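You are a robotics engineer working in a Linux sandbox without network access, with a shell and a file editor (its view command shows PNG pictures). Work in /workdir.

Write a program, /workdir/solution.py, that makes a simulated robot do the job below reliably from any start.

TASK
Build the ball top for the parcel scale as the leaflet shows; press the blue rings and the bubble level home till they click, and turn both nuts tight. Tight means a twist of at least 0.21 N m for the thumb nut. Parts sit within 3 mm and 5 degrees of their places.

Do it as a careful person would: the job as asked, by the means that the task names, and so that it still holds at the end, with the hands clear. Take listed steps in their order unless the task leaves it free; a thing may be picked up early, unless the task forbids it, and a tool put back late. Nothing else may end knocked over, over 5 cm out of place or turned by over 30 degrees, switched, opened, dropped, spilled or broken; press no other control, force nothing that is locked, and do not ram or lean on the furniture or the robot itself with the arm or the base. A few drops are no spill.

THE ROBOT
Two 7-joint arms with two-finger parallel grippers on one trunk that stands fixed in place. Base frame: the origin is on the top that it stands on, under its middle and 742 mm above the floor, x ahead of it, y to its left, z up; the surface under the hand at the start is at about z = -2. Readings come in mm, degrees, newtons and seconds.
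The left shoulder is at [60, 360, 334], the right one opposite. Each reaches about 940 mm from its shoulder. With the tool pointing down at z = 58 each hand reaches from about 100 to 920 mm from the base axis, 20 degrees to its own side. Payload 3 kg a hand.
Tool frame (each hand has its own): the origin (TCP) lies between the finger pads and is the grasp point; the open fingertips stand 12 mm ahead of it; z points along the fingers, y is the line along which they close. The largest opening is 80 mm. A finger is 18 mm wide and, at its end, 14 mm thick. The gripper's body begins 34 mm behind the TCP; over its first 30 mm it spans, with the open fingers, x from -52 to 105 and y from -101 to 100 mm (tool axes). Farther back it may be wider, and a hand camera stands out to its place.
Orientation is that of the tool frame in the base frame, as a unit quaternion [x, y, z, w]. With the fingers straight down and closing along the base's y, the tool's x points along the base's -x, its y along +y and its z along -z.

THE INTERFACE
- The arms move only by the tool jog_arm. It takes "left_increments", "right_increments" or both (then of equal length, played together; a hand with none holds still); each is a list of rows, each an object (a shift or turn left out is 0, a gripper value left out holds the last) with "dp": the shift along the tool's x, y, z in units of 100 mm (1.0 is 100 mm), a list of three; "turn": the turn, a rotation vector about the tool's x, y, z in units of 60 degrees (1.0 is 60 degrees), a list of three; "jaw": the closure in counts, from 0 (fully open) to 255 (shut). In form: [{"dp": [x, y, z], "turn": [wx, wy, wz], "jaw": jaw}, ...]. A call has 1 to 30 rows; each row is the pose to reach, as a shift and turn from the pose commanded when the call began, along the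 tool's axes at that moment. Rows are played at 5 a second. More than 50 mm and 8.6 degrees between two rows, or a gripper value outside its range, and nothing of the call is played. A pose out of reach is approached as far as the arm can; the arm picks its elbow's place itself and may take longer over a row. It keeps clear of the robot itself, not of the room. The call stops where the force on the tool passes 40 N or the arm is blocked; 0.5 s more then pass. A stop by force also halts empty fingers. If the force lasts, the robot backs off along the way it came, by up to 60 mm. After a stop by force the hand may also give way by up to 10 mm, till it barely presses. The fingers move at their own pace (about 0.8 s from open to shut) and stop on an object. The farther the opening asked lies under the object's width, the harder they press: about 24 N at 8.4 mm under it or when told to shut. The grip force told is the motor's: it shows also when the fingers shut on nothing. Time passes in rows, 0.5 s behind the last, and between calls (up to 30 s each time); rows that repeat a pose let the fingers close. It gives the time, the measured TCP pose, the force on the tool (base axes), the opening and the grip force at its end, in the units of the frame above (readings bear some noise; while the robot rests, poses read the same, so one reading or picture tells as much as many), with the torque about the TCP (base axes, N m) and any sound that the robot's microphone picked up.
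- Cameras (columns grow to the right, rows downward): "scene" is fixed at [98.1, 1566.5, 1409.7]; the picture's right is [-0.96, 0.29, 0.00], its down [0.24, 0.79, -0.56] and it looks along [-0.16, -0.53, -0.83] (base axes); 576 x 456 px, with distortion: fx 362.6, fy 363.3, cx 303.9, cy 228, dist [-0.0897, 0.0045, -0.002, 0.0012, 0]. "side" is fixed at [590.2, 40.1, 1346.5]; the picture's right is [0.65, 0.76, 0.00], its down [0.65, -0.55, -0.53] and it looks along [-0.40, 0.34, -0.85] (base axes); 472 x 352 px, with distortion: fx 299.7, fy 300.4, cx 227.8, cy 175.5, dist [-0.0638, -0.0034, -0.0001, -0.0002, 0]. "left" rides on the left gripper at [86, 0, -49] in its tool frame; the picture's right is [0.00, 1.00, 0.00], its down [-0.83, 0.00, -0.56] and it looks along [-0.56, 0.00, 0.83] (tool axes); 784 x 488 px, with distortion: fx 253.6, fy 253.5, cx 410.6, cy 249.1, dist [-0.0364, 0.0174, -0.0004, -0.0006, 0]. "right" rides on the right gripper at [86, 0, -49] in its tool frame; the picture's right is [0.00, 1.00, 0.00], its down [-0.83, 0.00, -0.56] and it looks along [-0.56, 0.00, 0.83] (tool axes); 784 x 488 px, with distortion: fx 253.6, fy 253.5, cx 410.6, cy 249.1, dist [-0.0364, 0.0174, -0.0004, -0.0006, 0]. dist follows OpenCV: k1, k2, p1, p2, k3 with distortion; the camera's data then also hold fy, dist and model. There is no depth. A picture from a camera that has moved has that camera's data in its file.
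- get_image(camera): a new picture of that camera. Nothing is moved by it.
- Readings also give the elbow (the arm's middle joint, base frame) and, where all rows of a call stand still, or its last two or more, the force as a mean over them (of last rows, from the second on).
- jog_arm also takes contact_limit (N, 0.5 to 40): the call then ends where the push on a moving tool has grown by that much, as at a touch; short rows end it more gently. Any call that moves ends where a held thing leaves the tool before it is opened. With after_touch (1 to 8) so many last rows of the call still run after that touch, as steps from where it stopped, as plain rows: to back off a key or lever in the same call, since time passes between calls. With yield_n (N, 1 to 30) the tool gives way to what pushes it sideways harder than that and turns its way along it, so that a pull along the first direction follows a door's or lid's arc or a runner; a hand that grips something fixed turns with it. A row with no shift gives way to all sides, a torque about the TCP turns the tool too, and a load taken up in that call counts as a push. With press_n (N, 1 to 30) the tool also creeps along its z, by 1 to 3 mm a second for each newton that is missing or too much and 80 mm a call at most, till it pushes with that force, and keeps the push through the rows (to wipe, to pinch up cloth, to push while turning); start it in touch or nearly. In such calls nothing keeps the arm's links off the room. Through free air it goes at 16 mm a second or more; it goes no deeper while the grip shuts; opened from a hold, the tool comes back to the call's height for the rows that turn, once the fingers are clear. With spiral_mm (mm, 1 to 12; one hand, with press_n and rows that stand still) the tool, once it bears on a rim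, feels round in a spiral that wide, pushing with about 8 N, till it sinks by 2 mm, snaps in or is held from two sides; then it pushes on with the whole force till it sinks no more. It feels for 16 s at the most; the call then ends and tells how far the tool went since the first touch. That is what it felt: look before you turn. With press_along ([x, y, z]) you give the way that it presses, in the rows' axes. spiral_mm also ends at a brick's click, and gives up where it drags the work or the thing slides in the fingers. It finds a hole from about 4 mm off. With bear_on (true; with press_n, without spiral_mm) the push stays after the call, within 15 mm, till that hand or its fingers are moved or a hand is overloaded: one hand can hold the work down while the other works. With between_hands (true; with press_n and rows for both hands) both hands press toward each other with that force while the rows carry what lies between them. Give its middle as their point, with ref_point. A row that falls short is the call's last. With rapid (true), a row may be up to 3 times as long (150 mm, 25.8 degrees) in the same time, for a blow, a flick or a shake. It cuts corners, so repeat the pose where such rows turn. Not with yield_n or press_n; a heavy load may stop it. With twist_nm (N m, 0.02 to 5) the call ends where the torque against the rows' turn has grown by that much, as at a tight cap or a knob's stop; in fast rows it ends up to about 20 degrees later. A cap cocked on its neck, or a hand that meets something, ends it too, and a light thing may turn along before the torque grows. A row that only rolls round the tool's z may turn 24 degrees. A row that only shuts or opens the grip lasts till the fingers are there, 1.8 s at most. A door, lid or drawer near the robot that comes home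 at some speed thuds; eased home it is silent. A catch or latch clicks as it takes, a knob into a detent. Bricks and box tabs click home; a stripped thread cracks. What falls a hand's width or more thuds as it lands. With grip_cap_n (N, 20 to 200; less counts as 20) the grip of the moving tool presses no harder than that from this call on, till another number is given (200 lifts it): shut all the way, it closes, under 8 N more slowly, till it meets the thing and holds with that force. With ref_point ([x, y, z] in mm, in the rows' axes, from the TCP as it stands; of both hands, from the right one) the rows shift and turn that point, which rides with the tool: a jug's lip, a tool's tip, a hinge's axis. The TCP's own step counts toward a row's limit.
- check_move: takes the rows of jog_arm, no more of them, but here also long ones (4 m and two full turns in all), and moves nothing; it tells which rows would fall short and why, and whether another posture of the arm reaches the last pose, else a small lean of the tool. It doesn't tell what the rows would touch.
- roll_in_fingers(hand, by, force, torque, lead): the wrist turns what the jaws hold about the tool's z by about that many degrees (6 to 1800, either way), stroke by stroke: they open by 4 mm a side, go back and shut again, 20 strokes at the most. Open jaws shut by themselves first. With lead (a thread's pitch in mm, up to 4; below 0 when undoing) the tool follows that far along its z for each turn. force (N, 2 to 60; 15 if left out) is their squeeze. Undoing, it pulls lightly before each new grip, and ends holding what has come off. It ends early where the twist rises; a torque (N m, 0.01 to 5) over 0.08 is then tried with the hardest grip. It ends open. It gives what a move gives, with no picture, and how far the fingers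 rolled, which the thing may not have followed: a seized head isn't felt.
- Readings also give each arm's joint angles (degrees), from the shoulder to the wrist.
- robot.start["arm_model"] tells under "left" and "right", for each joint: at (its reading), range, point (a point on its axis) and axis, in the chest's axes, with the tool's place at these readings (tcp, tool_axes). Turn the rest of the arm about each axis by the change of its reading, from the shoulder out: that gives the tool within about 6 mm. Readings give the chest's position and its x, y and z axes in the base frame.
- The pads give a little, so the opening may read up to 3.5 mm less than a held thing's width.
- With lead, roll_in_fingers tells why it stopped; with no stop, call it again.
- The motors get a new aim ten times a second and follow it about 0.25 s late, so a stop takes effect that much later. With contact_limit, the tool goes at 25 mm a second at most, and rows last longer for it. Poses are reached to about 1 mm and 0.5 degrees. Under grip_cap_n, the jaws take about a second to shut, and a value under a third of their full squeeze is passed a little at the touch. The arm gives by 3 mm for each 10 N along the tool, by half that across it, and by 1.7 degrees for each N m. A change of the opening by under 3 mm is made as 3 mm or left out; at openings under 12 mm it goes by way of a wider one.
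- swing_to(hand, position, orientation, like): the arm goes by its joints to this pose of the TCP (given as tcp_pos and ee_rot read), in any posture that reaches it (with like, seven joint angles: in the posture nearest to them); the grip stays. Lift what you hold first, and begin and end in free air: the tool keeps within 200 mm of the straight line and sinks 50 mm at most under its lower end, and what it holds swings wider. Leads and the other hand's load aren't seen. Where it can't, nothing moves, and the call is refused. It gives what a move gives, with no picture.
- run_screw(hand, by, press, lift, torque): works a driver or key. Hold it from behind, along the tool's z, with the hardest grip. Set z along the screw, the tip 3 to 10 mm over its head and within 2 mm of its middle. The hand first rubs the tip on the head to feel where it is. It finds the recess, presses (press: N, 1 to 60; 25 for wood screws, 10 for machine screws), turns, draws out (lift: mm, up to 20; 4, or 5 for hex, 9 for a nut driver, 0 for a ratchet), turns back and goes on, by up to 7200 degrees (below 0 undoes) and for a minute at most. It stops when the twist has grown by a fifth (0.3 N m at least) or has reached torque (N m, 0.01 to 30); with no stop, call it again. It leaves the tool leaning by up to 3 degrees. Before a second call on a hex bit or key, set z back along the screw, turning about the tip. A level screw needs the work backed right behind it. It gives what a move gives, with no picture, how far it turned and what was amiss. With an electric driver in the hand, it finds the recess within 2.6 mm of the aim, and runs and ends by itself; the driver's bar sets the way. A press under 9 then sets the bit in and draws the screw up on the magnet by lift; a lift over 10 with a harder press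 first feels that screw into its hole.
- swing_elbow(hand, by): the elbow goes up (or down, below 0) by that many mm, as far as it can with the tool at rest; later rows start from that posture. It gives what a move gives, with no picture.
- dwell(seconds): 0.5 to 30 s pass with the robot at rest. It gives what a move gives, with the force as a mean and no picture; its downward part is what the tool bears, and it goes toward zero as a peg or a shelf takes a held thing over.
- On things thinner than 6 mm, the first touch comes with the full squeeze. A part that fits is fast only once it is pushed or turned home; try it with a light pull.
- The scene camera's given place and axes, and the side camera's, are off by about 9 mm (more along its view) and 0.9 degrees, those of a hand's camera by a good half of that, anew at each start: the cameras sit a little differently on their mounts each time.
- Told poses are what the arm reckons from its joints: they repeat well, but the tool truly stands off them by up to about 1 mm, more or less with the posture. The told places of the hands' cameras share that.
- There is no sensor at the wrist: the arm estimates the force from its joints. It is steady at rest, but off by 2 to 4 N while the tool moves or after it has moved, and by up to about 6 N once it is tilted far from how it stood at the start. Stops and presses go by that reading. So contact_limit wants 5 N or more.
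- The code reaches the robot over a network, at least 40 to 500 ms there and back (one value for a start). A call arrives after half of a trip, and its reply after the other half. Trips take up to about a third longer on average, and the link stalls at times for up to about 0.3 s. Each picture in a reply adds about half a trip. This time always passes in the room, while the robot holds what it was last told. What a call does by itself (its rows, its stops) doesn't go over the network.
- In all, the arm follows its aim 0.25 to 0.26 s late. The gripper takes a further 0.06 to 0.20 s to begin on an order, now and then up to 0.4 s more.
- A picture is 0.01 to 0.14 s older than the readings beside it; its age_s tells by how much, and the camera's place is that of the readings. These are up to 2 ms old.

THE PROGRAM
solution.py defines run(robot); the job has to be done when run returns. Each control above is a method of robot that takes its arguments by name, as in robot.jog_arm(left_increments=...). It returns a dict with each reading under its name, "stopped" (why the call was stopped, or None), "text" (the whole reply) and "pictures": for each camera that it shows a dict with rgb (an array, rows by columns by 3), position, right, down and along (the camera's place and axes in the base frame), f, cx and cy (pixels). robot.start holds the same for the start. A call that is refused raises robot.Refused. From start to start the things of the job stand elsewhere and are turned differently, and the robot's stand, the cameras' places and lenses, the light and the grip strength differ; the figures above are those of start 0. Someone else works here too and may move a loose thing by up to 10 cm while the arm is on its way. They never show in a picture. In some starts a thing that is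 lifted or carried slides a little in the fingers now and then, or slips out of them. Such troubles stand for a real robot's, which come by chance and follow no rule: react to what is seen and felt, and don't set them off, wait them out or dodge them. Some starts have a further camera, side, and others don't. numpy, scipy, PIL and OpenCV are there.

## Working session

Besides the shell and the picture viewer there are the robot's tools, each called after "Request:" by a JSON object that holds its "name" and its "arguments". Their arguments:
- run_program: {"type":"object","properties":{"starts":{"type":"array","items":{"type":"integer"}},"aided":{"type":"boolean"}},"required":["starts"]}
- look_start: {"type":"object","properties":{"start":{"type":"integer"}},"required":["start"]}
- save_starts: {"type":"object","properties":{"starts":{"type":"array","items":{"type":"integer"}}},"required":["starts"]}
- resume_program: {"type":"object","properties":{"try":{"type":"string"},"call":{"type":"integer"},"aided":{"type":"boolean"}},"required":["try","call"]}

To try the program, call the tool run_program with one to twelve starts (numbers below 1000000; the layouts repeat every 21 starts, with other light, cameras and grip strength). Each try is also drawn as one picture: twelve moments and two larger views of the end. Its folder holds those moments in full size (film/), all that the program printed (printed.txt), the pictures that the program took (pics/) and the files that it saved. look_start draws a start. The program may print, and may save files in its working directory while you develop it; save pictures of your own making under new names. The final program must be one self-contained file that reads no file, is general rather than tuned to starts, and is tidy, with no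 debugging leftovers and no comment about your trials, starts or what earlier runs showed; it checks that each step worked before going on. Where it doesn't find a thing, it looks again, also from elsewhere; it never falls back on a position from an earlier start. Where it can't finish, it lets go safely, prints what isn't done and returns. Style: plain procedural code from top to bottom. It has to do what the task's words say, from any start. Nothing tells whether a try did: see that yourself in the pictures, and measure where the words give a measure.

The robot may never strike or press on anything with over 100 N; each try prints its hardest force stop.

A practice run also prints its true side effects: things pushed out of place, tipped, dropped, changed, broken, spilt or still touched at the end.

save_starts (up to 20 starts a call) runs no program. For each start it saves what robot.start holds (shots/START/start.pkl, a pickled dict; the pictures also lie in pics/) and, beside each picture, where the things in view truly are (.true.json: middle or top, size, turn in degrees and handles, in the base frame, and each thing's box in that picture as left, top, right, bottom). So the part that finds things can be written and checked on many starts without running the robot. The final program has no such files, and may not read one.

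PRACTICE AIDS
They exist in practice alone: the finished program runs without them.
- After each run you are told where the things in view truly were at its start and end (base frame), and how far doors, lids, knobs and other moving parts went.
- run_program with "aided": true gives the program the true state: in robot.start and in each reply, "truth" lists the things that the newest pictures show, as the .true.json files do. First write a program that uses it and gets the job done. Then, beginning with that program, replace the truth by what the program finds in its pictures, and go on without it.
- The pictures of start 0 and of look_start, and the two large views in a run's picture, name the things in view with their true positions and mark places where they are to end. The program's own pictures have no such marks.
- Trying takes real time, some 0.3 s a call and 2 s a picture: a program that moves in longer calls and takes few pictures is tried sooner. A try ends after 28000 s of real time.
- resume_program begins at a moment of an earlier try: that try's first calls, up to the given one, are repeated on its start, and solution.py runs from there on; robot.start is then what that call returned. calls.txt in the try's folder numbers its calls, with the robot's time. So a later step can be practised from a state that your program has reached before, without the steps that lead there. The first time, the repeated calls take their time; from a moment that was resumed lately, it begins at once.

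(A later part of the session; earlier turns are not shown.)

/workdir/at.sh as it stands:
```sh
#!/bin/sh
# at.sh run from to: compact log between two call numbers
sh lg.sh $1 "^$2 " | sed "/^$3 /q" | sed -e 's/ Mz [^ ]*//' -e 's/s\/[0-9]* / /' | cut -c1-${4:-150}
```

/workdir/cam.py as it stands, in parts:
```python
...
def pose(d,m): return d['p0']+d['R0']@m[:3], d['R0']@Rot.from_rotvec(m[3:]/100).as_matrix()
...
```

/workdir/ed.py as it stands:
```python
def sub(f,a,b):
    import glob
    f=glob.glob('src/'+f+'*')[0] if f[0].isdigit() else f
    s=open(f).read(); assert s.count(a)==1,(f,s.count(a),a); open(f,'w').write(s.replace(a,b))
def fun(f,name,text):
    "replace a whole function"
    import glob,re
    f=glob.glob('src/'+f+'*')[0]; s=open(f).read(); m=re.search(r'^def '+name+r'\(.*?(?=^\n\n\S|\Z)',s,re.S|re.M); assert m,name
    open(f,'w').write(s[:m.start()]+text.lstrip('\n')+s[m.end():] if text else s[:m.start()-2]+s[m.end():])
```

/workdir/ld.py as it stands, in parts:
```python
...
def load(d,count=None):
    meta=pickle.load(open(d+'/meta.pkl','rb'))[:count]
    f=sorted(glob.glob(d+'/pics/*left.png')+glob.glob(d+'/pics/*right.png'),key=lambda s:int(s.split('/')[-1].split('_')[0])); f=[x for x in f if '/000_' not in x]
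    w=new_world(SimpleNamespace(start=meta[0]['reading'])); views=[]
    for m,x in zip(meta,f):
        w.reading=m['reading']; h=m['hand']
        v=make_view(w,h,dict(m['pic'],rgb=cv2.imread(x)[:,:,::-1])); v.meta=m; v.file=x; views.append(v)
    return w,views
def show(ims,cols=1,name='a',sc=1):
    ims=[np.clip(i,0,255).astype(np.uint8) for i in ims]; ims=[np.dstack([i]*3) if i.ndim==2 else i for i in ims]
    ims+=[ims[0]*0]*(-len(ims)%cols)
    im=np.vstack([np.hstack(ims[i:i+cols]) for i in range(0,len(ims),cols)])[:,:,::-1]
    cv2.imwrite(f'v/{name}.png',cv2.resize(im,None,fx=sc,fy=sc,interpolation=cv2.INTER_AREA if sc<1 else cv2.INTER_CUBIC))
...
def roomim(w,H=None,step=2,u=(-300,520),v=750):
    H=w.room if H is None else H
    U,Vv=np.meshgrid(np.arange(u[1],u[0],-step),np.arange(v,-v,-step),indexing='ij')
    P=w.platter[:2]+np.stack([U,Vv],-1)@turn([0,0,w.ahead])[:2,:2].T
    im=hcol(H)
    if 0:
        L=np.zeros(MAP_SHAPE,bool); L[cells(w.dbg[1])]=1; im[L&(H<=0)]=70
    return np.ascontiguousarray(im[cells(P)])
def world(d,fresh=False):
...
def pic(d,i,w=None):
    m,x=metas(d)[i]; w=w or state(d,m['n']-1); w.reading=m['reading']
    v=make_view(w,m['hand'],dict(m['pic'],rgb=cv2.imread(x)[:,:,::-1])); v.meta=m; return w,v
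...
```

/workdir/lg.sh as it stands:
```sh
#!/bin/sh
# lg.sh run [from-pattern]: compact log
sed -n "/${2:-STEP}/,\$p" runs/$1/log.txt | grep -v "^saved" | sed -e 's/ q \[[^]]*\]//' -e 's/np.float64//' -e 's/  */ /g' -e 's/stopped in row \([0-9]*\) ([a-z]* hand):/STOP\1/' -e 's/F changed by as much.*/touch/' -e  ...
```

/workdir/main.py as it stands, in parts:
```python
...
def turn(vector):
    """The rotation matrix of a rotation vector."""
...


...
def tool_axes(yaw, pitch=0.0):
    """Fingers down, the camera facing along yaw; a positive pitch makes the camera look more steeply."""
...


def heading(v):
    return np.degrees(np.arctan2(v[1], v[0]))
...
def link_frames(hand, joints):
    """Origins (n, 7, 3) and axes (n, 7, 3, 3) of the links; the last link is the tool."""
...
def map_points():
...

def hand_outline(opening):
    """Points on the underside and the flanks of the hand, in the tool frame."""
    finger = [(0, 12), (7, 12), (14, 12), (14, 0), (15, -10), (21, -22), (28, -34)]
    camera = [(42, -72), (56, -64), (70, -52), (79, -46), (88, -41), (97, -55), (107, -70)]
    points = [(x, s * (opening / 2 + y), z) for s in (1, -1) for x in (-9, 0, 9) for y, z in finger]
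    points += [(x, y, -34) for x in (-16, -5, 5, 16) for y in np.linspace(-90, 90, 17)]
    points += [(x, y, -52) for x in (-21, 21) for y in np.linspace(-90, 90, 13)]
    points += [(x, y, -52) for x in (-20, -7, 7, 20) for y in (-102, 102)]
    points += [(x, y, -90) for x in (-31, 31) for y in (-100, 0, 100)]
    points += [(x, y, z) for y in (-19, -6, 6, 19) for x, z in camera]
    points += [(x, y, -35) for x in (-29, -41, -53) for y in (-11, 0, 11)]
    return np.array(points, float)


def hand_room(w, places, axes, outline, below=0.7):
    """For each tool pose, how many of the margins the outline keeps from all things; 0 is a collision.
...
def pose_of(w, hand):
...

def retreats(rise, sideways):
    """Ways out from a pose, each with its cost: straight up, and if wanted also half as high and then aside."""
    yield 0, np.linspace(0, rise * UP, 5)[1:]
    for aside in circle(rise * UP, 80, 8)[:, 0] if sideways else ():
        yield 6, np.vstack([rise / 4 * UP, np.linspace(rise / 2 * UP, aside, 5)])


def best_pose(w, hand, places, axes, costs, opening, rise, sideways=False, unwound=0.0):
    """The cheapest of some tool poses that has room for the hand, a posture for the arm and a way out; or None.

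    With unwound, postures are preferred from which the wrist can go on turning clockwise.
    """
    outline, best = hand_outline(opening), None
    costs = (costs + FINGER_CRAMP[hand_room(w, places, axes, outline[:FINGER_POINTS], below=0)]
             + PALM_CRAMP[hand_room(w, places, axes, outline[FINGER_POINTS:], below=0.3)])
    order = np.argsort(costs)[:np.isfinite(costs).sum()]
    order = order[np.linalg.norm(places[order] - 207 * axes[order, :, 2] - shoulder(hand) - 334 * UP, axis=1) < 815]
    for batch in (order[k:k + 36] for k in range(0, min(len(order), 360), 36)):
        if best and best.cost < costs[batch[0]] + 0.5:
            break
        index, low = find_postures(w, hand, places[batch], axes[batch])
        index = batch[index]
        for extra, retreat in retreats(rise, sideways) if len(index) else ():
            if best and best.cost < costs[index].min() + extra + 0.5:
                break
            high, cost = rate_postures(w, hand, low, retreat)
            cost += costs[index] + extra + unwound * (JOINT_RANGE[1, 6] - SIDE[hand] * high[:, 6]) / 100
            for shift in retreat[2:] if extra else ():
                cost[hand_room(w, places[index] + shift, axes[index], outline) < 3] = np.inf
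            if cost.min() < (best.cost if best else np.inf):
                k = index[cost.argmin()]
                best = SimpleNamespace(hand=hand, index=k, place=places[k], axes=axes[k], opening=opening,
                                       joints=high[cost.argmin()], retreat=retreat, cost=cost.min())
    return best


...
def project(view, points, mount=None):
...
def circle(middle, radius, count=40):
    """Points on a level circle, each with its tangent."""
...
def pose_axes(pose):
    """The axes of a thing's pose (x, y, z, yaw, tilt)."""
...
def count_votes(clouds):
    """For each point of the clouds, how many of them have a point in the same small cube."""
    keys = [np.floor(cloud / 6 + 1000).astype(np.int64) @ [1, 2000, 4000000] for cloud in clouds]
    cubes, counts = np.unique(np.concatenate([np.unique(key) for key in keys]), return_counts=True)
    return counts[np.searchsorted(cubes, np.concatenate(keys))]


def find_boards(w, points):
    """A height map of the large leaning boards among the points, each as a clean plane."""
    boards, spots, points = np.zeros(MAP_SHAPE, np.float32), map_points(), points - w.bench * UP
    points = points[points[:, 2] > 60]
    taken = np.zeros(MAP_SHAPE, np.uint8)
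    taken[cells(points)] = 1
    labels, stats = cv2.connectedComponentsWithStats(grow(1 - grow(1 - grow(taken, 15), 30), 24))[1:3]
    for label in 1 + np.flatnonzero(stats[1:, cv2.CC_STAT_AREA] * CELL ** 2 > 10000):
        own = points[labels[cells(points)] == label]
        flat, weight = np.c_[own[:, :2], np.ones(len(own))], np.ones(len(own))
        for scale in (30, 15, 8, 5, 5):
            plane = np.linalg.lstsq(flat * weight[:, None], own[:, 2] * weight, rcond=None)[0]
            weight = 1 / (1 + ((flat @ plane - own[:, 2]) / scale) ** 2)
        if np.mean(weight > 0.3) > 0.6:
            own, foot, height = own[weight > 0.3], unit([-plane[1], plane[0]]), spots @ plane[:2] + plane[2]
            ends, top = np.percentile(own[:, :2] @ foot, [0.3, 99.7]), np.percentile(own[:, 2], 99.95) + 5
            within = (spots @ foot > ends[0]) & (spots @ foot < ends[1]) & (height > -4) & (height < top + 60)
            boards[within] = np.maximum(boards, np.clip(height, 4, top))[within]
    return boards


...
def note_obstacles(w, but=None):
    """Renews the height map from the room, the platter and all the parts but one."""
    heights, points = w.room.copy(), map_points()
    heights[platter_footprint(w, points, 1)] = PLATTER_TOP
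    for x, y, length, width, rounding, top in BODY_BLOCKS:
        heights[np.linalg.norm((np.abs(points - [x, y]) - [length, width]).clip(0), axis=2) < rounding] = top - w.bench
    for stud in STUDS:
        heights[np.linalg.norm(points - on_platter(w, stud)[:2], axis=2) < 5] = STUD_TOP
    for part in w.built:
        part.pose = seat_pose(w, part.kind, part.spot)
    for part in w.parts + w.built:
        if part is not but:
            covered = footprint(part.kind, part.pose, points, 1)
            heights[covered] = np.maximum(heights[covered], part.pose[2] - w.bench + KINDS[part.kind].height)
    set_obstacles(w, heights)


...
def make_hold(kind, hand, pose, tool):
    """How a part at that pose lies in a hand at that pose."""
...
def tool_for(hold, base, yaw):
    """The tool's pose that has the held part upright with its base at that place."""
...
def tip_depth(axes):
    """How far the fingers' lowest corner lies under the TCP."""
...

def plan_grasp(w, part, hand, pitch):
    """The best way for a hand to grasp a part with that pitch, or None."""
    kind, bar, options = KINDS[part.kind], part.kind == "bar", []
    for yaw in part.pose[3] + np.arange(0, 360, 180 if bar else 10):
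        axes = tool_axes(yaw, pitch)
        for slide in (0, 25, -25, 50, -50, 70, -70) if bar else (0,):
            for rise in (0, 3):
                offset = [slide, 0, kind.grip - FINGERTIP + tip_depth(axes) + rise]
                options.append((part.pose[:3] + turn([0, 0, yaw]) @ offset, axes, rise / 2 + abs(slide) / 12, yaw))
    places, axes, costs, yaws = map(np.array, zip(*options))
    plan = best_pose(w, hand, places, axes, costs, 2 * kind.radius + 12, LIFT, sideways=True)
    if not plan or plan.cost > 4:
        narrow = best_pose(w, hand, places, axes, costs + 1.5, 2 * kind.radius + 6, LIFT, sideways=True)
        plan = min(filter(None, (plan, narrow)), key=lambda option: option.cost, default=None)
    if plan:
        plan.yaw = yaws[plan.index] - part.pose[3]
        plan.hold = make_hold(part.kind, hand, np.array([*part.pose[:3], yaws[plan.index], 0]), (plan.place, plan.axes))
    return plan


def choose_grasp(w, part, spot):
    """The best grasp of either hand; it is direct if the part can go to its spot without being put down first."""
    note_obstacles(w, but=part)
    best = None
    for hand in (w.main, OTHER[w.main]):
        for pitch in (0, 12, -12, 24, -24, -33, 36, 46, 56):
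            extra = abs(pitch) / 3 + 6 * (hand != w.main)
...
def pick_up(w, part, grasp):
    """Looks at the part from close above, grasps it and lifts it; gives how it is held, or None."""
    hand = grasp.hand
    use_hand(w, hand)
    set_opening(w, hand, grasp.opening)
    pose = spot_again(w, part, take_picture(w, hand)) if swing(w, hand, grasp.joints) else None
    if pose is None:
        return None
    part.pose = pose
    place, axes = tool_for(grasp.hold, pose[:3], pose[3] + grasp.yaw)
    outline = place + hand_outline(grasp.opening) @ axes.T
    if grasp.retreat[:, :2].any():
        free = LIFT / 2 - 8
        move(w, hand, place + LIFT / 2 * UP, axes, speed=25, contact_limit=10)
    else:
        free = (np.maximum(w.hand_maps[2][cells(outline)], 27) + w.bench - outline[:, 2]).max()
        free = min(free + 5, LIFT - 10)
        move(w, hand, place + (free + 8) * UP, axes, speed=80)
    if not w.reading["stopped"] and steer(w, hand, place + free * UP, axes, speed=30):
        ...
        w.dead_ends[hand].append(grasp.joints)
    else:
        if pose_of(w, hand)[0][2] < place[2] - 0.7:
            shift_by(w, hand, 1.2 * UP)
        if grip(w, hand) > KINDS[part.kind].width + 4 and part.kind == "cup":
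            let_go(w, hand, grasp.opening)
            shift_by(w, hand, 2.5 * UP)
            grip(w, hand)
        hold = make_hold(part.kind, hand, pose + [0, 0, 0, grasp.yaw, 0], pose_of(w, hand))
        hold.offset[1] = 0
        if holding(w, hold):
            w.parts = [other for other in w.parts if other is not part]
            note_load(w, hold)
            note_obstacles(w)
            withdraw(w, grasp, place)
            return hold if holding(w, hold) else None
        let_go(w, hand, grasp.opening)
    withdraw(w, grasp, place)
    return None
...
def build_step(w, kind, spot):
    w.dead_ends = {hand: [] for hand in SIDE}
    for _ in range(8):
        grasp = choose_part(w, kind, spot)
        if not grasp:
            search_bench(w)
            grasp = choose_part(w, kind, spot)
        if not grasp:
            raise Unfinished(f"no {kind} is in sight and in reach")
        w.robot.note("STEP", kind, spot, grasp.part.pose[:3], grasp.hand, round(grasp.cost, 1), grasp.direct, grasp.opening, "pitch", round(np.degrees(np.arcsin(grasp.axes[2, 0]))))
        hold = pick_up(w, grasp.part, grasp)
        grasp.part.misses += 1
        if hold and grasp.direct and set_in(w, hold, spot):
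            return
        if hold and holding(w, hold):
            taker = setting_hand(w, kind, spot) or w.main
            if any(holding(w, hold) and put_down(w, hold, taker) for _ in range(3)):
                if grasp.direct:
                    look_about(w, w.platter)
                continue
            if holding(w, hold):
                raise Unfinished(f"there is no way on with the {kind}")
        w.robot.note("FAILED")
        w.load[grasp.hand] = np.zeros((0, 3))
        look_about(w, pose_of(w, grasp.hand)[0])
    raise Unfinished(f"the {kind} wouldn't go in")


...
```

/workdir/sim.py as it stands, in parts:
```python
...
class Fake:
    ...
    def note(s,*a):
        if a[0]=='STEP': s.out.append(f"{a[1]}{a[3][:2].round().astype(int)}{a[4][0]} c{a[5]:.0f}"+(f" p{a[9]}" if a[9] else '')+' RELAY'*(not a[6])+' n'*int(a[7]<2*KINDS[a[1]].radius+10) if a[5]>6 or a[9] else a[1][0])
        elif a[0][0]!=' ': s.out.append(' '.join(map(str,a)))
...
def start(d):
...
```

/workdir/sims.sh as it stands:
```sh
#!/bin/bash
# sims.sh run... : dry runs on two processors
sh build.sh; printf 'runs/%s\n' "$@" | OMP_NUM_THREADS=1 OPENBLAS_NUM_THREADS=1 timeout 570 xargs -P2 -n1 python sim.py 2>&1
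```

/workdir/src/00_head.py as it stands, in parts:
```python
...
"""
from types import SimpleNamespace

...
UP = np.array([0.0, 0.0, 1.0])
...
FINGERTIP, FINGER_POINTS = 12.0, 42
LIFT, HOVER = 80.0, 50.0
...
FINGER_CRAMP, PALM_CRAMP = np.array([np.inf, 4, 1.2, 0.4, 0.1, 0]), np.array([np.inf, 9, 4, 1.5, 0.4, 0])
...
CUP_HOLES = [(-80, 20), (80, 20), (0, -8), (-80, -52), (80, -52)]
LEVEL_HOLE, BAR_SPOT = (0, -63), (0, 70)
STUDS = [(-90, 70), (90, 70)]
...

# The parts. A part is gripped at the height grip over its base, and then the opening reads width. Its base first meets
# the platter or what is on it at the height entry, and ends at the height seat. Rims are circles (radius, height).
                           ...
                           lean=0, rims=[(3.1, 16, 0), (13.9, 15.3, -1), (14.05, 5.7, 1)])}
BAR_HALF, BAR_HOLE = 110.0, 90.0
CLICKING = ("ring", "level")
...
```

```bash
cd /workdir && for d in runs/0[01]*; do echo -n "$d:$(ls $d/pics | grep -c right) "; done; echo; cat dev.py; ls pics | head
```

```text
runs/003_start7:2 runs/005_start1:2 runs/006_start1:2 runs/007_start1:2 runs/008_start1:0 runs/009_start1:0 runs/010_start1:0 runs/011_start1:10 runs/012_start5:2 runs/012_start8:2 runs/013_start0:2 runs/013_start1:2 runs/013_start10:2 runs/013_start11:2 runs/013_start2:2 runs/013_start26:2 runs/013_start29:2 runs/013_start3:2 runs/013_start4:2 runs/013_start48:2 runs/013_start7:2 runs/013_start9:2 runs/014_start48:2 runs/014_start5:2 runs/014_start8:2 runs/014_start9:2 runs/015_start1:2 runs/015_start2:2 runs/016_start1:0 runs/017_start1:0 runs/018_start1:0 runs/019_start1:0 
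import numpy as np, time
from scipy.spatial.transform import Rotation as Rot
np.set_printoptions(precision=1,suppress=True,linewidth=170)
D=Rot.from_quat([0,1,0,0])
def ori(yaw,pitch=0): return Rot.from_euler('z',yaw,degrees=True)*Rot.from_euler('y',pitch,degrees=True)*D
class Dev:
    def __init__(s,robot,h='left'):
        s.robot=robot; s.h=h; s.r=robot.start if h+'_tcp_pos' in robot.start else robot.dwell(seconds=.5); s.sync()
    def sync(s): s.p=s.pos(); s.R=Rot.from_quat(s.r[s.h+'_ee_rot'])
    def pos(s): return np.array(s.r[s.h+'_tcp_pos'])
    def show(s,tag):
        r=s.r;h=s.h
        extra=[l for l in r['text'].split('\n') if not l.startswith(('left_','right_','chest','time','head','left joints','right joints','stops so far'))]
        print(f"{r['time']:.1f}",tag,s.pos(),'err',s.pos()-s.p,(s.R.inv()*Rot.from_quat(r[h+'_ee_rot'])).as_rotvec(degrees=True),'F',r[h+'_wrist_force'],'Mz',r[h+'_moment'][2],'op',r[h+'_opening'],r[h+'_grasp_force'],'q',np.round(r[h+'_joint angles']).astype(int),*extra)
    def go(s,p,R=None,op=None,step=40,hold=0,**kw):
        R=s.R if R is None else R
        d=s.R.inv().apply(np.array(p)-s.p); w=(s.R.inv()*R).as_rotvec(degrees=True)
        n=int(max(np.linalg.norm(d)/step,np.linalg.norm(w)/8))+1
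        rows=[{'dp':list(d*min(i+1,n)/n/100),'turn':list(w*min(i+1,n)/n/60)} for i in range(n+hold)]
        if op is not None: rows[0]['jaw']=round(255*(1-op/80))
        s.r=s.robot.jog_arm(**{s.h+'_increments':rows},**kw); s.p=np.array(p,float); s.R=R
        s.show('go'+''.join(' '+k for k in kw))
        if s.r['stopped'] or 'press_n' in kw: s.sync()
    def rel(s,d,**kw): s.go(s.p+d,**kw)
    def jaw(s,op,**kw): s.go(s.p,op=op,**kw)
    def pic(s): return s.robot.get_image(camera=s.h)
    def swing(s,p,R,like=None):
        try: s.r=s.robot.swing_to(hand=s.h,position=list(map(float,p)),orientation=list(R.as_quat()),**({'like':list(map(float,like))} if like is not None else {}))
        except s.robot.Refused as e: print('refused',e); return False
        s.p=np.array(p,float); s.R=R; s.show('swing'); return True
    def truth(s,near):
        t=s.robot.get_image(camera='scene')['truth']
        print('   T',[(x['name'],x['centre'],x['tilt'],x['foot_top_z']) for x in t if np.linalg.norm(np.array(x['centre'][:2])-near[:2])<30 or 'platter' in x['name']])
```

```bash
cd /workdir && ls runs/011_start1/pics; cut -c1-260 runs/011_start1/printed.txt | head -20; python -c "
import cv2,glob,numpy as np
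f=sorted(glob.glob('runs/011_start1/pics/*right.png')); print(f)
ims=[cv2.imread(x)[60:420,200:620] for x in f[-4:]]
cv2.imwrite('v/a.png',cv2.resize(np.vstack([np.hstack(ims[:2]),np.hstack(ims[2:])]),None,fx=1.5,fy=1.5,interpolation=cv2.INTER_CUBIC))"
```

```text
000_left.json
000_left.png
000_right.json
000_right.png
000_scene.json
000_scene.png
000_side.json
000_side.png
005_right.json
005_right.png
007_right.json
007_right.png
011_right.json
011_right.png
015_right.json
015_right.png
2.1 go [ 399.  -150.3  340. ] err [-1.  -0.3  0. ] [ 0.   0.  -0.1] F [-1.0, 1.2, 0.9] Mz -0.13 op 80.1 0.0 q [ 32 -27   0 144   0  62 -13]
4.9 go [401.4 -20.4 200. ] err [ 1.4 -0.4  0. ] [ 0.1 -0.1 -0.2] F [-3.1, 0.1, 0.7] Mz -0.56 op 80.1 0.1 q [ 106   -2  -71  149  102   46 -145]
7.2 go [399.8 199.5 260.2] err [-0.2 -0.5  0.2] [-0.5  0.1  0.1] F [1.0, -0.2, 0.7] Mz 0.07 op 50.1 0.1 q [ -6 -29  33 155  19  52  11]
10.9 go [400.1 129.6 260.4] err [ 0.1 -0.4  0.4] [ 0.  -0.2  0.3] F [0.3, 0.1, 0.1] Mz 0.03 op 50.1 0.1 q [ 12 -20  22 150  10  49 -64]
14.6 go [400.2 200.3 259.5] err [ 0.2  0.3 -0.5] [ 0.   0.2 -0.1] F [-0.5, -0.1, -0.1] Mz -0.08 op 50.1 0.0 q [ -6 -28  31 155  18  52  11]
17.9 go [400.  199.8 260.2] err [ 0.  -0.2  0.2] [-0.  -0.2 -0.2] F [0.3, -0.7, 0.0] Mz 0.0 op 50.1 0.0 q [-23 -36  49 154  32  56  91]
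20.1 go [ 300.2 -101.1  200.3] err [ 0.2 -1.1  0.3] [0.2 0.2 0.2] F [-1.9, -0.2, 0.4] Mz -0.14 op 80.1 0.0 q [ 67 -28 -27 171  37  22 -92]
22.3 go [270.2 -30.3 170. ] err [ 0.2 -0.3  0. ] [-0.   0.  -0.1] F [-1.6, -0.7, 1.5] Mz -0.08 op 80.1 0.0 q [  82   -8  -32  154   32   42 -125]
['runs/011_start1/pics/000_right.png', 'runs/011_start1/pics/005_right.png', 'runs/011_start1/pics/007_right.png', 'runs/011_start1/pics/011_right.png', 'runs/011_start1/pics/015_right.png']
```

View /workdir/v/a.png

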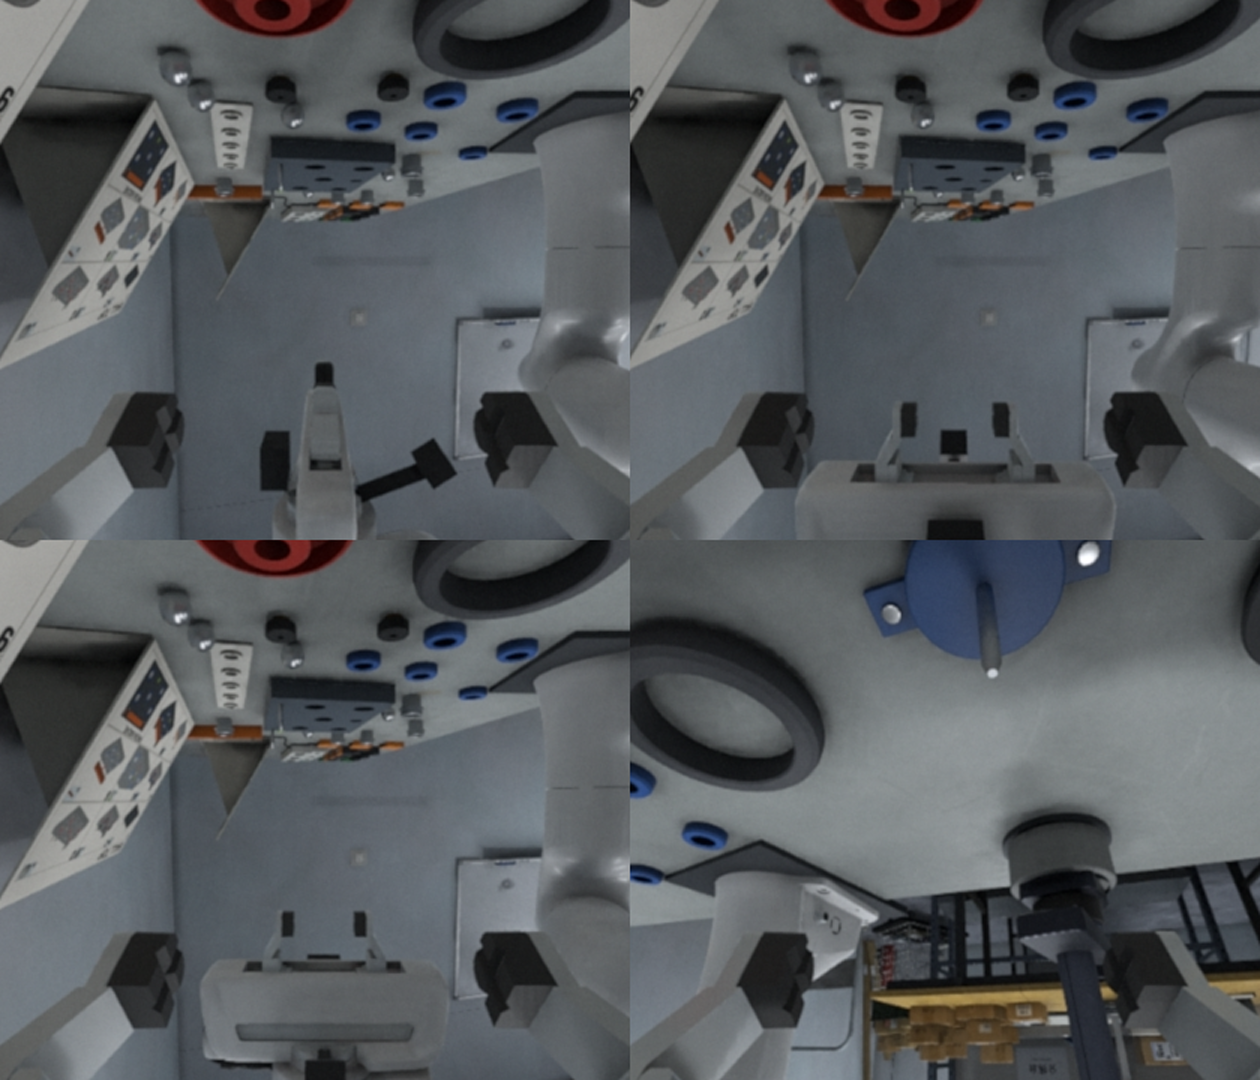

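```bash
cd /workdir && cat > t43.py <<'E'
from ld import *
import json
ims=[]
for n,p,yaw,ax,off in (('005',(399.8,199.5,260.2),None,0,0),('011',(400,199.8,260.2),None,1,95),('007',(400.1,129.6,260.4),None,1,-45)):
    j=json.load(open(f'runs/011_start1/pics/{n}_right.json')); im=cv2.imread(f'runs/011_start1/pics/{n}_right.png')[...,::-1]
    q={'005':[-6,-29,33,155,19,52,11],'011':[-23,-36,49,154,32,56,91],'007':[12,-20,22,150,10,49,-64]}[n]
    A=link_frames('left',q)[1][0,6]; A=np.round(A); print(A.tolist())
    C=np.array([j['right'],j['down'],j['along']]).T; K=np.array([[j['f'],0,j['cx']],[0,j['fy'],j['cy']],[0,0,1]])
    U,Z=np.meshgrid(np.arange(-120,120,.5),np.arange(-160,30,.5)); L=np.zeros(U.shape+(3,)); L[...,ax]=U; L[...,2]=Z; L[...,1-ax]=off
    P=(p+L@A.T-j['position'])@C
    px=cv2.projectPoints(P.reshape(-1,3),np.zeros(3),np.zeros(3),K,np.array(j['dist']))[0].reshape(U.shape+(2,))
    o=np.clip(cv2.remap(np.ascontiguousarray(im),np.float32(px),None,cv2.INTER_CUBIC)*1.5,0,255); o[::40,:,0]=255; o[:,::40,0]=255; o[320]=255; o[:,240]=255; ims.append(o)
show(ims,3)
E
python t43.py
```

```text
[[-1.0, 0.0, -0.0], [0.0, 1.0, 0.0], [0.0, 0.0, -1.0]]
[[0.0, -1.0, 0.0], [-1.0, -0.0, 0.0], [-0.0, -0.0, -1.0]]
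[[0.0, 1.0, -0.0], [1.0, -0.0, -0.0], [-0.0, -0.0, -1.0]]
```

View /workdir/v/a.png

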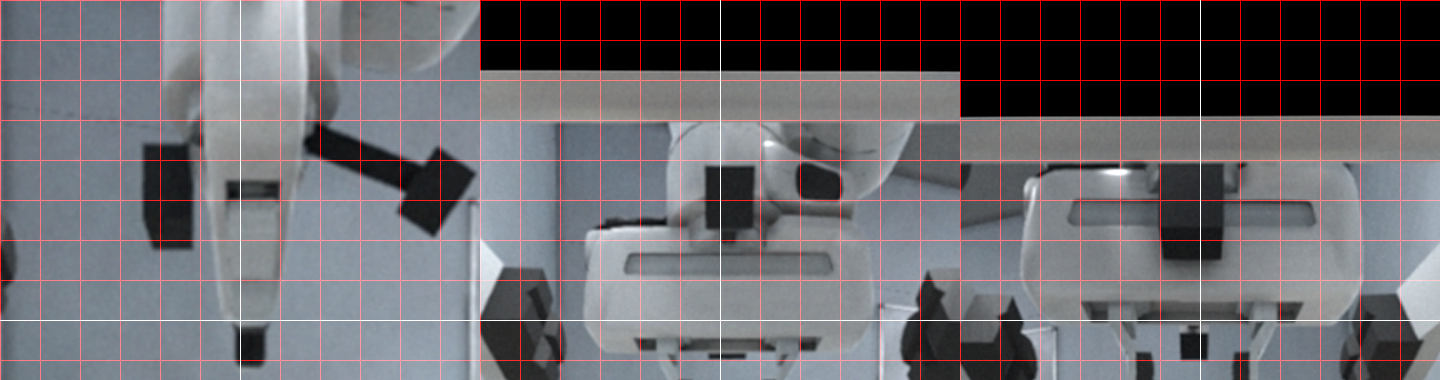

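```bash
cd /workdir && python -c "
import cv2,numpy as np
from ld import *
a=cv2.imread('runs/011_start1/pics/005_right.png')[80:330,130:380,::-1]*1.6
w,V,hi=world('runs/014_start9'); b=np.float32(V[-4].rgb[200:450,534:784])*1.3
w,V,hi=world('runs/029_start0'); c=np.float32(V[-3].rgb[150:400,250:500])*1.3
show([a,b,c],3,sc=2)"
```

```text
(no output)
```

View /workdir/v/a.png

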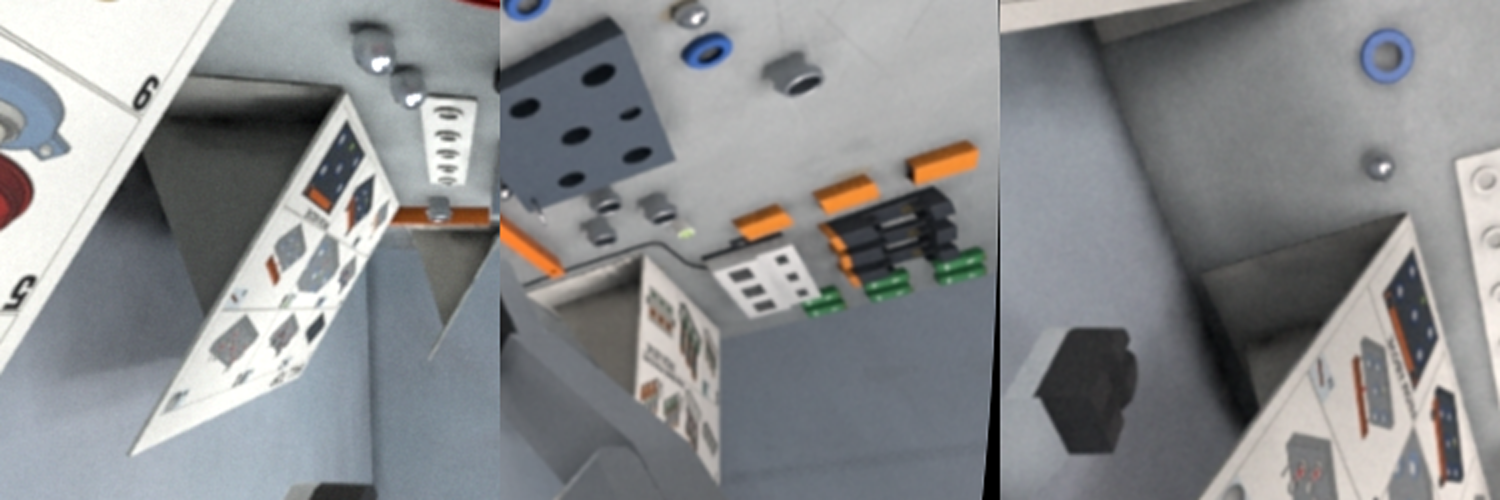

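```bash
cd /workdir
for r in 021_start1 028_start1 028_start11 029_start16 029_start4 029_start10; do python sm.py $r | head -1 | cut -c1-420; done; grep -n " pic " runs/029_start7/log.txt | awk -F'[: ]' '$2>435{print $4}' | head -3; grep -n " pic " runs/029_start15/log.txt | awk -F'[: ]' '$2>110{print $4}' | head -3
```

```text
021_start1 |cus|cu|cu|cu|cu|ba|ba|ba|ba|ba|ri pressed True 32.9|ri pressed True 32.7|ri-12 SLIP@306 FAIL@308 looka|ri-12 pressed True 30.5|ri48~ SLIP@351 THUD@351 FAIL@351 looka|ri pressed True 32.7|ri48~ FAIL@392 looka|ri12 FAIL@418
028_start1 |cu|cu SLIP@92 FAIL@92 looka|cu|cu|cu|cu|ba|ba|ba|ba|ba|ri|ri|ri|ri-12|ri-12|les|ba|nu 900:F-0.28 1800:T0.02 2450:T-0.12 2480:T-0.19|nu 2110:T-0.29 2140:T0.09
028_start11 |cus|cu|cus HIT@120|cu|cu|ba|ba|ba|ba12|ba held[2 0 3 0 0]|ri|ri|ri|ri|ri|le-12 held[ 4 0 -2 0 0]s|ba SLIP@382 FAIL@382 looka|ba looka|ba|nu 2110:T-0.11 2140:T-0.13|nus 300:T-0.02 600:T0.02 2410:T-0.07 2440:T-0.33
029_start16 |cus|cu|cu|cu-12s|cu-12|ba(0.13) FAIL@190 looka|ba looka|ba looka|ba looka|ba looka|ba looka|ba looka|ba looka
029_start4 |cu FAIL@74 looka|cu|cu|cu|cu-12s|cuR-24 held[-2 -1 0 0 0]|ba|ba|ba|ba|ba12|ri|ri|ri|riR|ri-12|le|ba(0.47)|nu 590:T0.03 2370:T-0.18 2400:T-0.29|nu 2080:T-0.18 2110:T-0.21
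029_start10 |cu|cu FAIL@92 looka|cu|cu-12|cu-12|cu56~|cu-24|ba|ba|ba|ba12|ba-24|ri|ri|ri|ri|riR-33~|ri|le-12s|ba|nu 2180:T0.0 2210:T-0.03|nu 1350:T0.03 1940:T0.01 2540:T-0.02 2570:T-0.18
104
105
106
41
42
43
```

```bash
cd /workdir && sh at.sh 021_start1 303 306 130; sh at.sh 021_start1 348 351 130; echo; sh at.sh 028_start11 380 382 200; sh at.sh 029_start7 433 435 200; python -c "
from ld import *
ims=[]
for d,ii,p in (('runs/029_start7',range(104,108),(502,211,5)),('runs/029_start15',range(41,45),(665,590,12))):
  for i in ii:
    w,v=pic(d,i); c=project(v,np.array(p,float)); n=200 if '7' in d else 80
    ims.append(cv2.resize(cv2.getRectSubPix(np.float32(v.rgb),(n,n),tuple(c)),(330,330),interpolation=cv2.INTER_CUBIC)*1.2)
  print([t for t in v.meta['truth'] if t['tilt']>20 and 'ball' != t['name'][-4:]])
show(ims,4)"
```

```text
303 564 l [280.3 361.1 25.4] F [0 0 -1] op 52.1 
304 566 l conta=6 [280.4 361.4 13.7] F [1 0 0] op 52.1 
305 567 l [280.6 361.2 15.] F [1 -1 4] op 37.5 
306 569 l [281.2 360.3 43.5] F [0 0 -1] op 0.0 STOP3 the held thing left the tool; cp is now the measured one
348 656 l conta=6 [178.8 457.7 12.1] F [0 1 2] op 51.8 
349 657 l [178.8 457.7 12.2] F [0 1 2] op 38.9 
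350 660 l [179. 457.7 91.9] F [0 -1 0] op 38.9 
351 662 swing l [263.1 589. 98.1] F [0 0 0] op 0.0 dq 42 heard: thud stopped (left hand): the held thing left the tool; cp is now 

380 663 l conta=6 [738. 635. 16.5] F [0 0 0] op 32.4 
381 664 l [737.9 635. 16.3] F [0 0 1] op 19.6 
382 666 l [738.1 634.9 74.2] F [1 0 -1] op 0.0 STOP4 the held thing left the tool; cp is now the measured one
433 788 l [447.3 320.2 16.2] F [0 0 3] op 19.6 
434 790 l [446.4 319.9 96.1] F [1 0 -1] op 19.6 
435 792 swing l [412.6 192.4 123.] F [-1 0 1] op 0.0 dq 26 stopped (left hand): the held thing left the tool; cp is now the measured one
[{'name': 'stop bar', 'centre': [502.0, 211.0, 4.0], 'size': [220.0, 20.0, 26.0], 'yaw': -85.0, 'tilt': 90, 'foot_top_z': [-6.0, 14.0]}]
[{'name': 'ball cup', 'centre': [665.0, 590.0, 11.0], 'size': [38.0, 38.0, 32.0], 'yaw': -128.0, 'tilt': 77, 'foot_top_z': [-19.0, 41.0]}]
```

View /workdir/v/a.png

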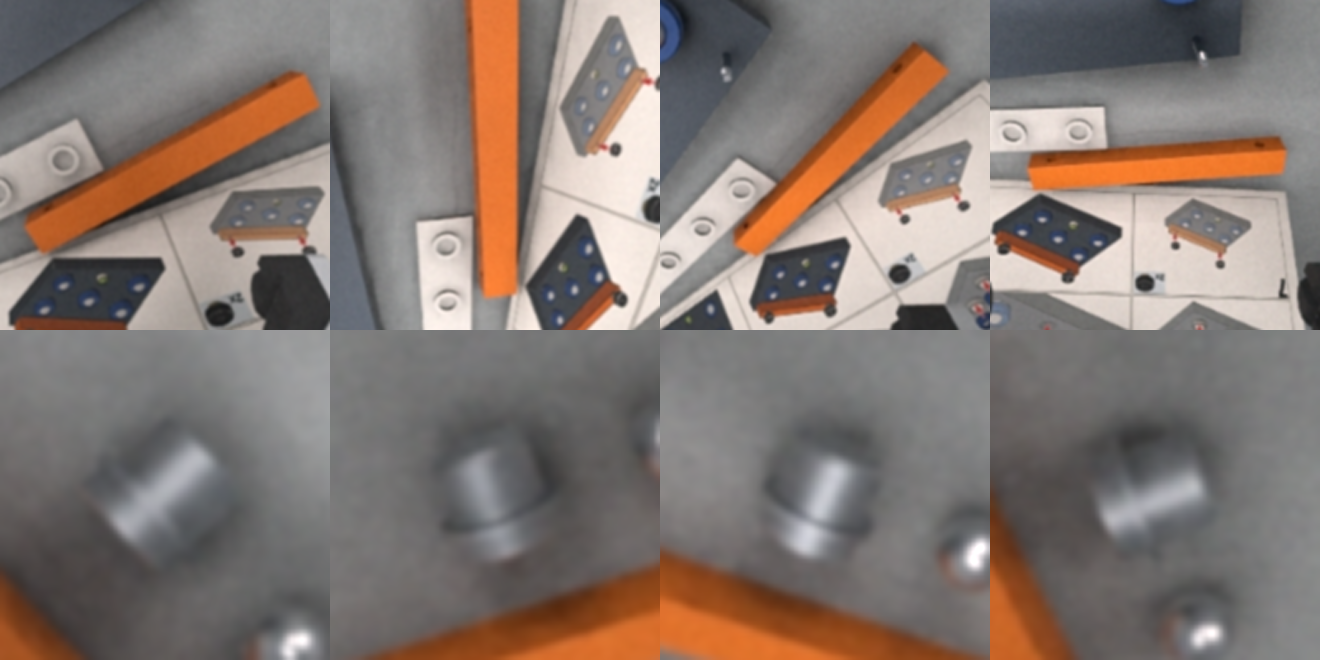

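```bash
cd /workdir && cp -r src src_bak2 && cat > e1.py <<'E'
from ed import *
fun('20','hand_outline','''
def hand_outline(opening):
    """Points on the underside and the flanks of the hand, in the tool frame."""
    finger = [(0, 12), (7, 12), (14, 12), (14, 0), (15, -10), (21, -22), (28, -34)]
    camera = [(42, -76), (57, -70), (72, -54), (80, -47), (89, -41), (99, -56), (110, -72)]
    points = [(x, s * (opening / 2 + y), z) for s in (1, -1) for x in (-9, 0, 9) for y, z in finger]
    points += [(x, y, -34) for x in (-16, -5, 5, 16) for y in np.linspace(-90, 90, 17)]
    points += [(x, y, -52) for x in (-22, 22) for y in np.linspace(-92, 92, 25)]
    points += [(x, y, -52) for x in (-20, -7, 7, 20) for y in (-102, 102)]
    points += [(x, y, -90) for x in (-26, 26) for y in (-100, -70, -40, 40, 70, 100)]
    points += [(x, y, z) for y in (-16, -5, 5, 16) for x, z in camera]
    points += [(x, y, -35) for x in (-29, -41, -53) for y in (-15, -5, 5, 15)]
    return np.array(points, float)
''')
fun('20','retreats','''
def retreats(rise, roundabout):
    """Ways out from a pose, each with its cost: straight up, and if wanted also higher, or half as high and aside."""
    for factor in (1, 2, 3.5) if roundabout else (1,):
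        yield factor - 1, np.linspace(0, factor * rise * UP, int(3 + 2 * factor))[1:]
    for aside in circle(rise * UP, 80, 8)[:, 0] if roundabout else ():
        yield 6, np.vstack([rise / 4 * UP, np.linspace(rise / 2 * UP, aside, 5)])
''')
sub('20','rise, sideways=False, unwound','rise, roundabout=False, unwound')
sub('20','retreats(rise, sideways) if','retreats(rise, roundabout) if')
sub('20','''            for shift in retreat[2:] if extra else ():
''','''            cost += 1.5 * PALM_CRAMP[hand_room(w, places[index] + retreat[-1], axes[index], outline)]
            for shift in retreat[retreat[:, :2].any(1)]:
''')
sub('55','''            within = (spots @ foot > ends[0]) & (spots @ foot < ends[1]) & (height > -4) & (height < top + 60)
''','''            inset = np.minimum(spots @ foot - ends[0], ends[1] - spots @ foot)
            within = (inset > 0) & (height > -4) & (height < top + np.where(inset > 50, 80, 3))
''')
fun('70','plan_grasp','''
def plan_grasp(w, part, hand, pitch):
    """The best way for a hand to grasp a part with that pitch, or None.

    At a cost, a grasp may be off the part's middle along x and y, higher up, rolled, or with another opening.
    """
    kind, frame, best = KINDS[part.kind], pose_axes(part.pose), None
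    plain, height = np.arange(0, 360, 180 if kind.length else 10), kind.grip - FINGERTIP + tip_depth(tool_axes(0, pitch))
    for opening, extra in ((2 * kind.radius + 12, 0), (2 * kind.radius + 6, 1.5), (80, 3)):
        if best and best.cost < extra + 2.5:
            break
        play_room = opening / 2 - kind.radius - 3
        ranges = (kind.length - 10, play_room, 7, 12, 0) if kind.length else (3, play_room, 3, 5, 5)
        changes = w.random.uniform([-1, -1, 0, -1, -1], 1, (2000, 5)) * (w.random.random((2000, 5)) < 0.55) * ranges
        changes = np.vstack([np.zeros((len(plain), 5)), changes[changes.any(1)]])
        costs = np.abs(changes) @ [1 / 12 if kind.length else 0.7, 0.25, 0.5, 0.4, 0.05] + 0.3 * changes.any(1) + extra
        frames = frame @ turn(np.outer(np.resize(plain, len(changes)) + changes[:, 4], UP))
        places = part.pose[:3] + (frames @ (changes[:, :3] + height * UP)[..., None])[..., 0]
        axes = frames @ turn(np.outer(changes[:, 3], [1, 0, 0])) @ tool_axes(0, pitch)
        plan = best_pose(w, hand, places, axes, costs, opening, LIFT, roundabout=True)
        if plan and (not best or plan.cost < best.cost):
            best, middle = plan, changes[plan.index, :3] * [1, 0, 1] + height * UP
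            best.hold = make_hold(part.kind, hand, np.zeros(5), (middle, tool_axes(0, pitch)))
            best.dbg = changes[plan.index].round().astype(int), round(heading(frames[plan.index, :, 0]) - w.ahead) % 360, [hand_room(w, best.place[None], best.axes[None], o, .3)[0] for o in np.split(hand_outline(opening), [FINGER_POINTS])], best.retreat[-1].round()
    return best
''')
sub('60','heights, points = w.room.copy(), map_points()','heights, points = np.maximum(w.room, 2.5), map_points()')
s=open('src/00_head.py').read()
a=s.index('# The parts. A part'); b=s.index('BAR_HALF, BAR_HOLE')
s=s[:a]+'''# The parts. One with a length can only be gripped across it. A part is gripped at the height grip over its base, and
# then the opening reads width. Its base first meets the platter or what is on it at the height entry, and ends at the
# height seat; it can be set in with the hand pitched up to lean. Rims are circles (radius, height, half), of which the
# near half shows (1), the far half (-1) or all (0).
Kind = namedtuple("Kind", "length radius height width grip spots entry seat lean rims", defaults=([], 0, 0, -1, []))
KINDS = {
    "cup": Kind(length=0, radius=19.0, height=32.0, width=31.0, grip=37.5, spots=CUP_HOLES, entry=30.0, seat=10.0,
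                lean=24, rims=[(12.75, 31.4, 0), (15.7, 31.9, -1), (14.75, 2.2, 1)]),
    "ball": Kind(length=0, radius=12.5, height=25.0, width=23.5, grip=17.5, spots=CUP_HOLES, entry=42.0, seat=25.5,
                 lean=24),
    "ring": Kind(length=0, radius=20.0, height=11.5, width=38.6, grip=15.5, spots=CUP_HOLES, entry=44.0, seat=33.0,
                 lean=12, rims=[(11.3, 11.5, 0), (18.7, 11.3, -1), (19.9, 0.1, 1)]),
    "level": Kind(length=0, radius=10.0, height=20.0, width=18.8, grip=25.0, spots=[LEVEL_HOLE], entry=30.0, seat=20.0,
                  lean=12, rims=[(7.6, 19.8, 0), (9.6, 19.7, -1), (9.7, 0.8, 1)]),
    "bar": Kind(length=220.0, radius=10.0, height=26.0, width=19.6, grip=22.0, spots=[BAR_SPOT], entry=67.0, seat=30.0,
                lean=24),
    "nut": Kind(length=0, radius=14.5, height=16.0, width=28.0, grip=18.0, spots=STUDS, entry=67.0, seat=56.0,
                lean=0, rims=[(3.1, 16, 0), (13.9, 15.3, -1), (14.05, 5.7, 1)])}
'''+s[b:]
s=s.replace('from types import','from collections import namedtuple\nfrom types import')
open('src/00_head.py','w').write(s)
sub('70','(kind.length - 10, play_room','(kind.length / 2 - 10, play_room')
sub('70','''    part.pose = pose
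    place, axes = tool_for(grasp.hold, pose[:3], pose[3] + grasp.yaw)
''','''    swivel = turn([0, 0, pose[3] - part.pose[3]])
    place, axes, part.pose = pose[:3] + swivel @ (grasp.place - part.pose[:3]), swivel @ grasp.axes, pose
''')
sub('70','''        hold = make_hold(part.kind, hand, pose + [0, 0, 0, grasp.yaw, 0], pose_of(w, hand))
        hold.offset[1] = 0
''','''        hold = grasp.hold
        hold.offset += (place - pose_of(w, hand)[0]) @ axes * [1, 0, 1]
''')
sub('90','round(np.degrees(np.arcsin(grasp.axes[2, 0]))))','round(np.degrees(np.arcsin(grasp.axes[2, 0]))), *grasp.dbg)')
sub('sim.py',"+' n'*int(a[7]<2*KINDS[a[1]].radius+10) if a[5]>6 or a[9]","+f' o{a[7]:.0f} {a[10]} y{a[11]} r{a[12][0]}{a[12][1]} {a[13].astype(int)}' if a[5]>9")
E
python e1.py && sh sims.sh 014_start5 014_start9 028_start11 029_start0 | sed 's/  */ /g'
```

```text
014_start9 10s c, c, c, c, cup[875 578]l c35 p46 RELAY o44 [0 0 0 1 0] y179 r22 [ 0 0 280] UNFINISHED there is no way on with the cup []
028_start11 121s c, c, c, c, c, b, b, b, b, ball[591 101]l c9 o37 [-2 2 0 0 0] y49 r42 [ 0 0 280], r, r, r, r, r, l, b, n, roll 320, n, roll 320 OK
029_start0 77s c, c, c, c, c, b, b, b, b, b, r, r, r, r, r, l, bar[653 850]l c14 o80 [ 0 24 1 -4 0] y92 r33 [ 0 0 80], n, roll 320, n, roll 310 OK
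014_start5 488s c, c, c, c, cup[143 521]l c9 p-12 o50 [0 0 0 0 0] y279 r45 [ 0 0 80], b, b, b, b, b, r, r, ring[103 65]l c9 p-12 o52 [0 0 0 0 0] y203 r23 [ 0 0 80], ring[ 46 194]l c10 p-12 o52 [0 0 0 0 0] y119 r24 [ 0 0 80] UNFINISHED no ring is in sight and in reach [('ring', array([643., 43.]))]
```

```bash
cd /workdir && rm -f runs/*/world.pkl && cat > t44.py <<'E'
from sim import *
import pickle
d='runs/'+sys.argv[1]; f=d+'/stock.pkl'
if os.path.exists(f) and not os.environ.get('FRESH'): w=pickle.load(open(f,'rb')); w.robot=Fake(w); note_obstacles(w)
else: w=start(d); pickle.dump(SimpleNamespace(**{k:v for k,v in vars(w).items() if k not in('robot','hand_maps','arm_map')}),open(f,'wb'))
if __name__=='__main__':
  for xy in sys.argv[2:]:
    part=min(w.parts,key=lambda p:np.linalg.norm(p.pose[:2]-eval(xy))); note_obstacles(w,part)
    for pitch in eval(os.environ.get('P','0,12,-12')):
        t=time.time(); g=plan_grasp(w,part,os.environ.get('H','left'),pitch); print(part.kind,pitch,f'{time.time()-t:.1f}s',g and (round(g.cost,1),g.opening,*g.dbg,g.joints.round()))
  show([roomim(w,w.hand_maps[0],step=1.5,u=(-250,500),v=660)],name=sys.argv[1])
E
(python t44.py 014_start5 643,43 & python t44.py 014_start9 875,578 627,100; wait) | sed 's/np.int64//g;s/np.float64//g;s/array//g'
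```

```text
runs/014_start5 high [272.33 380.2   26.09  90.98   0.  ] [ 4.25  1.95 -6.48  0.09 -0.26  0.11]
    all [271.31 380.22  27.1   91.     0.  ] [ 4.31  2.03 -6.49  0.11 -0.16  0.1 ] tall 274.33936
ring 0 0.4s ((17.9), 52.0, ([ 0,  2,  2, -4,  0]), 129, [(1), (1)], ([  0.,   0., 280.]), ([  23.,   21.,    8.,   96.,   -8.,   62., -196.]))
ring 12 0.2s None
ring -12 0.1s None
runs/014_start9 high [511.73 484.28  23.95 231.05  -0.  ] [ 1.27  6.13 -4.64 -0.23  0.1   0.04]
    all [511.81 484.63  24.08 231.08  -0.  ] [ 1.23  6.13 -4.7  -0.26  0.13  0.  ] tall 273.14536
cup 0 0.1s None
cup 12 0.1s None
cup -12 0.1s None
nut 0 0.5s ((14.0), 41.0, ([-1, -3,  1,  0, -2]), 66, [(3), (1)], ([ 0.,  0., 80.]), ([ 25.,  33.,   0., 110.,   0.,  37.,  53.]))
nut 12 1.6s None
nut -12 0.9s ((13.2), 41.0, ([0, 0, 0, 1, 0]), 59, [(3), (1)], ([  0.,   0., 280.]), ([ 29.,  11.,  -2., 112., -12.,  50.,  53.]))
```

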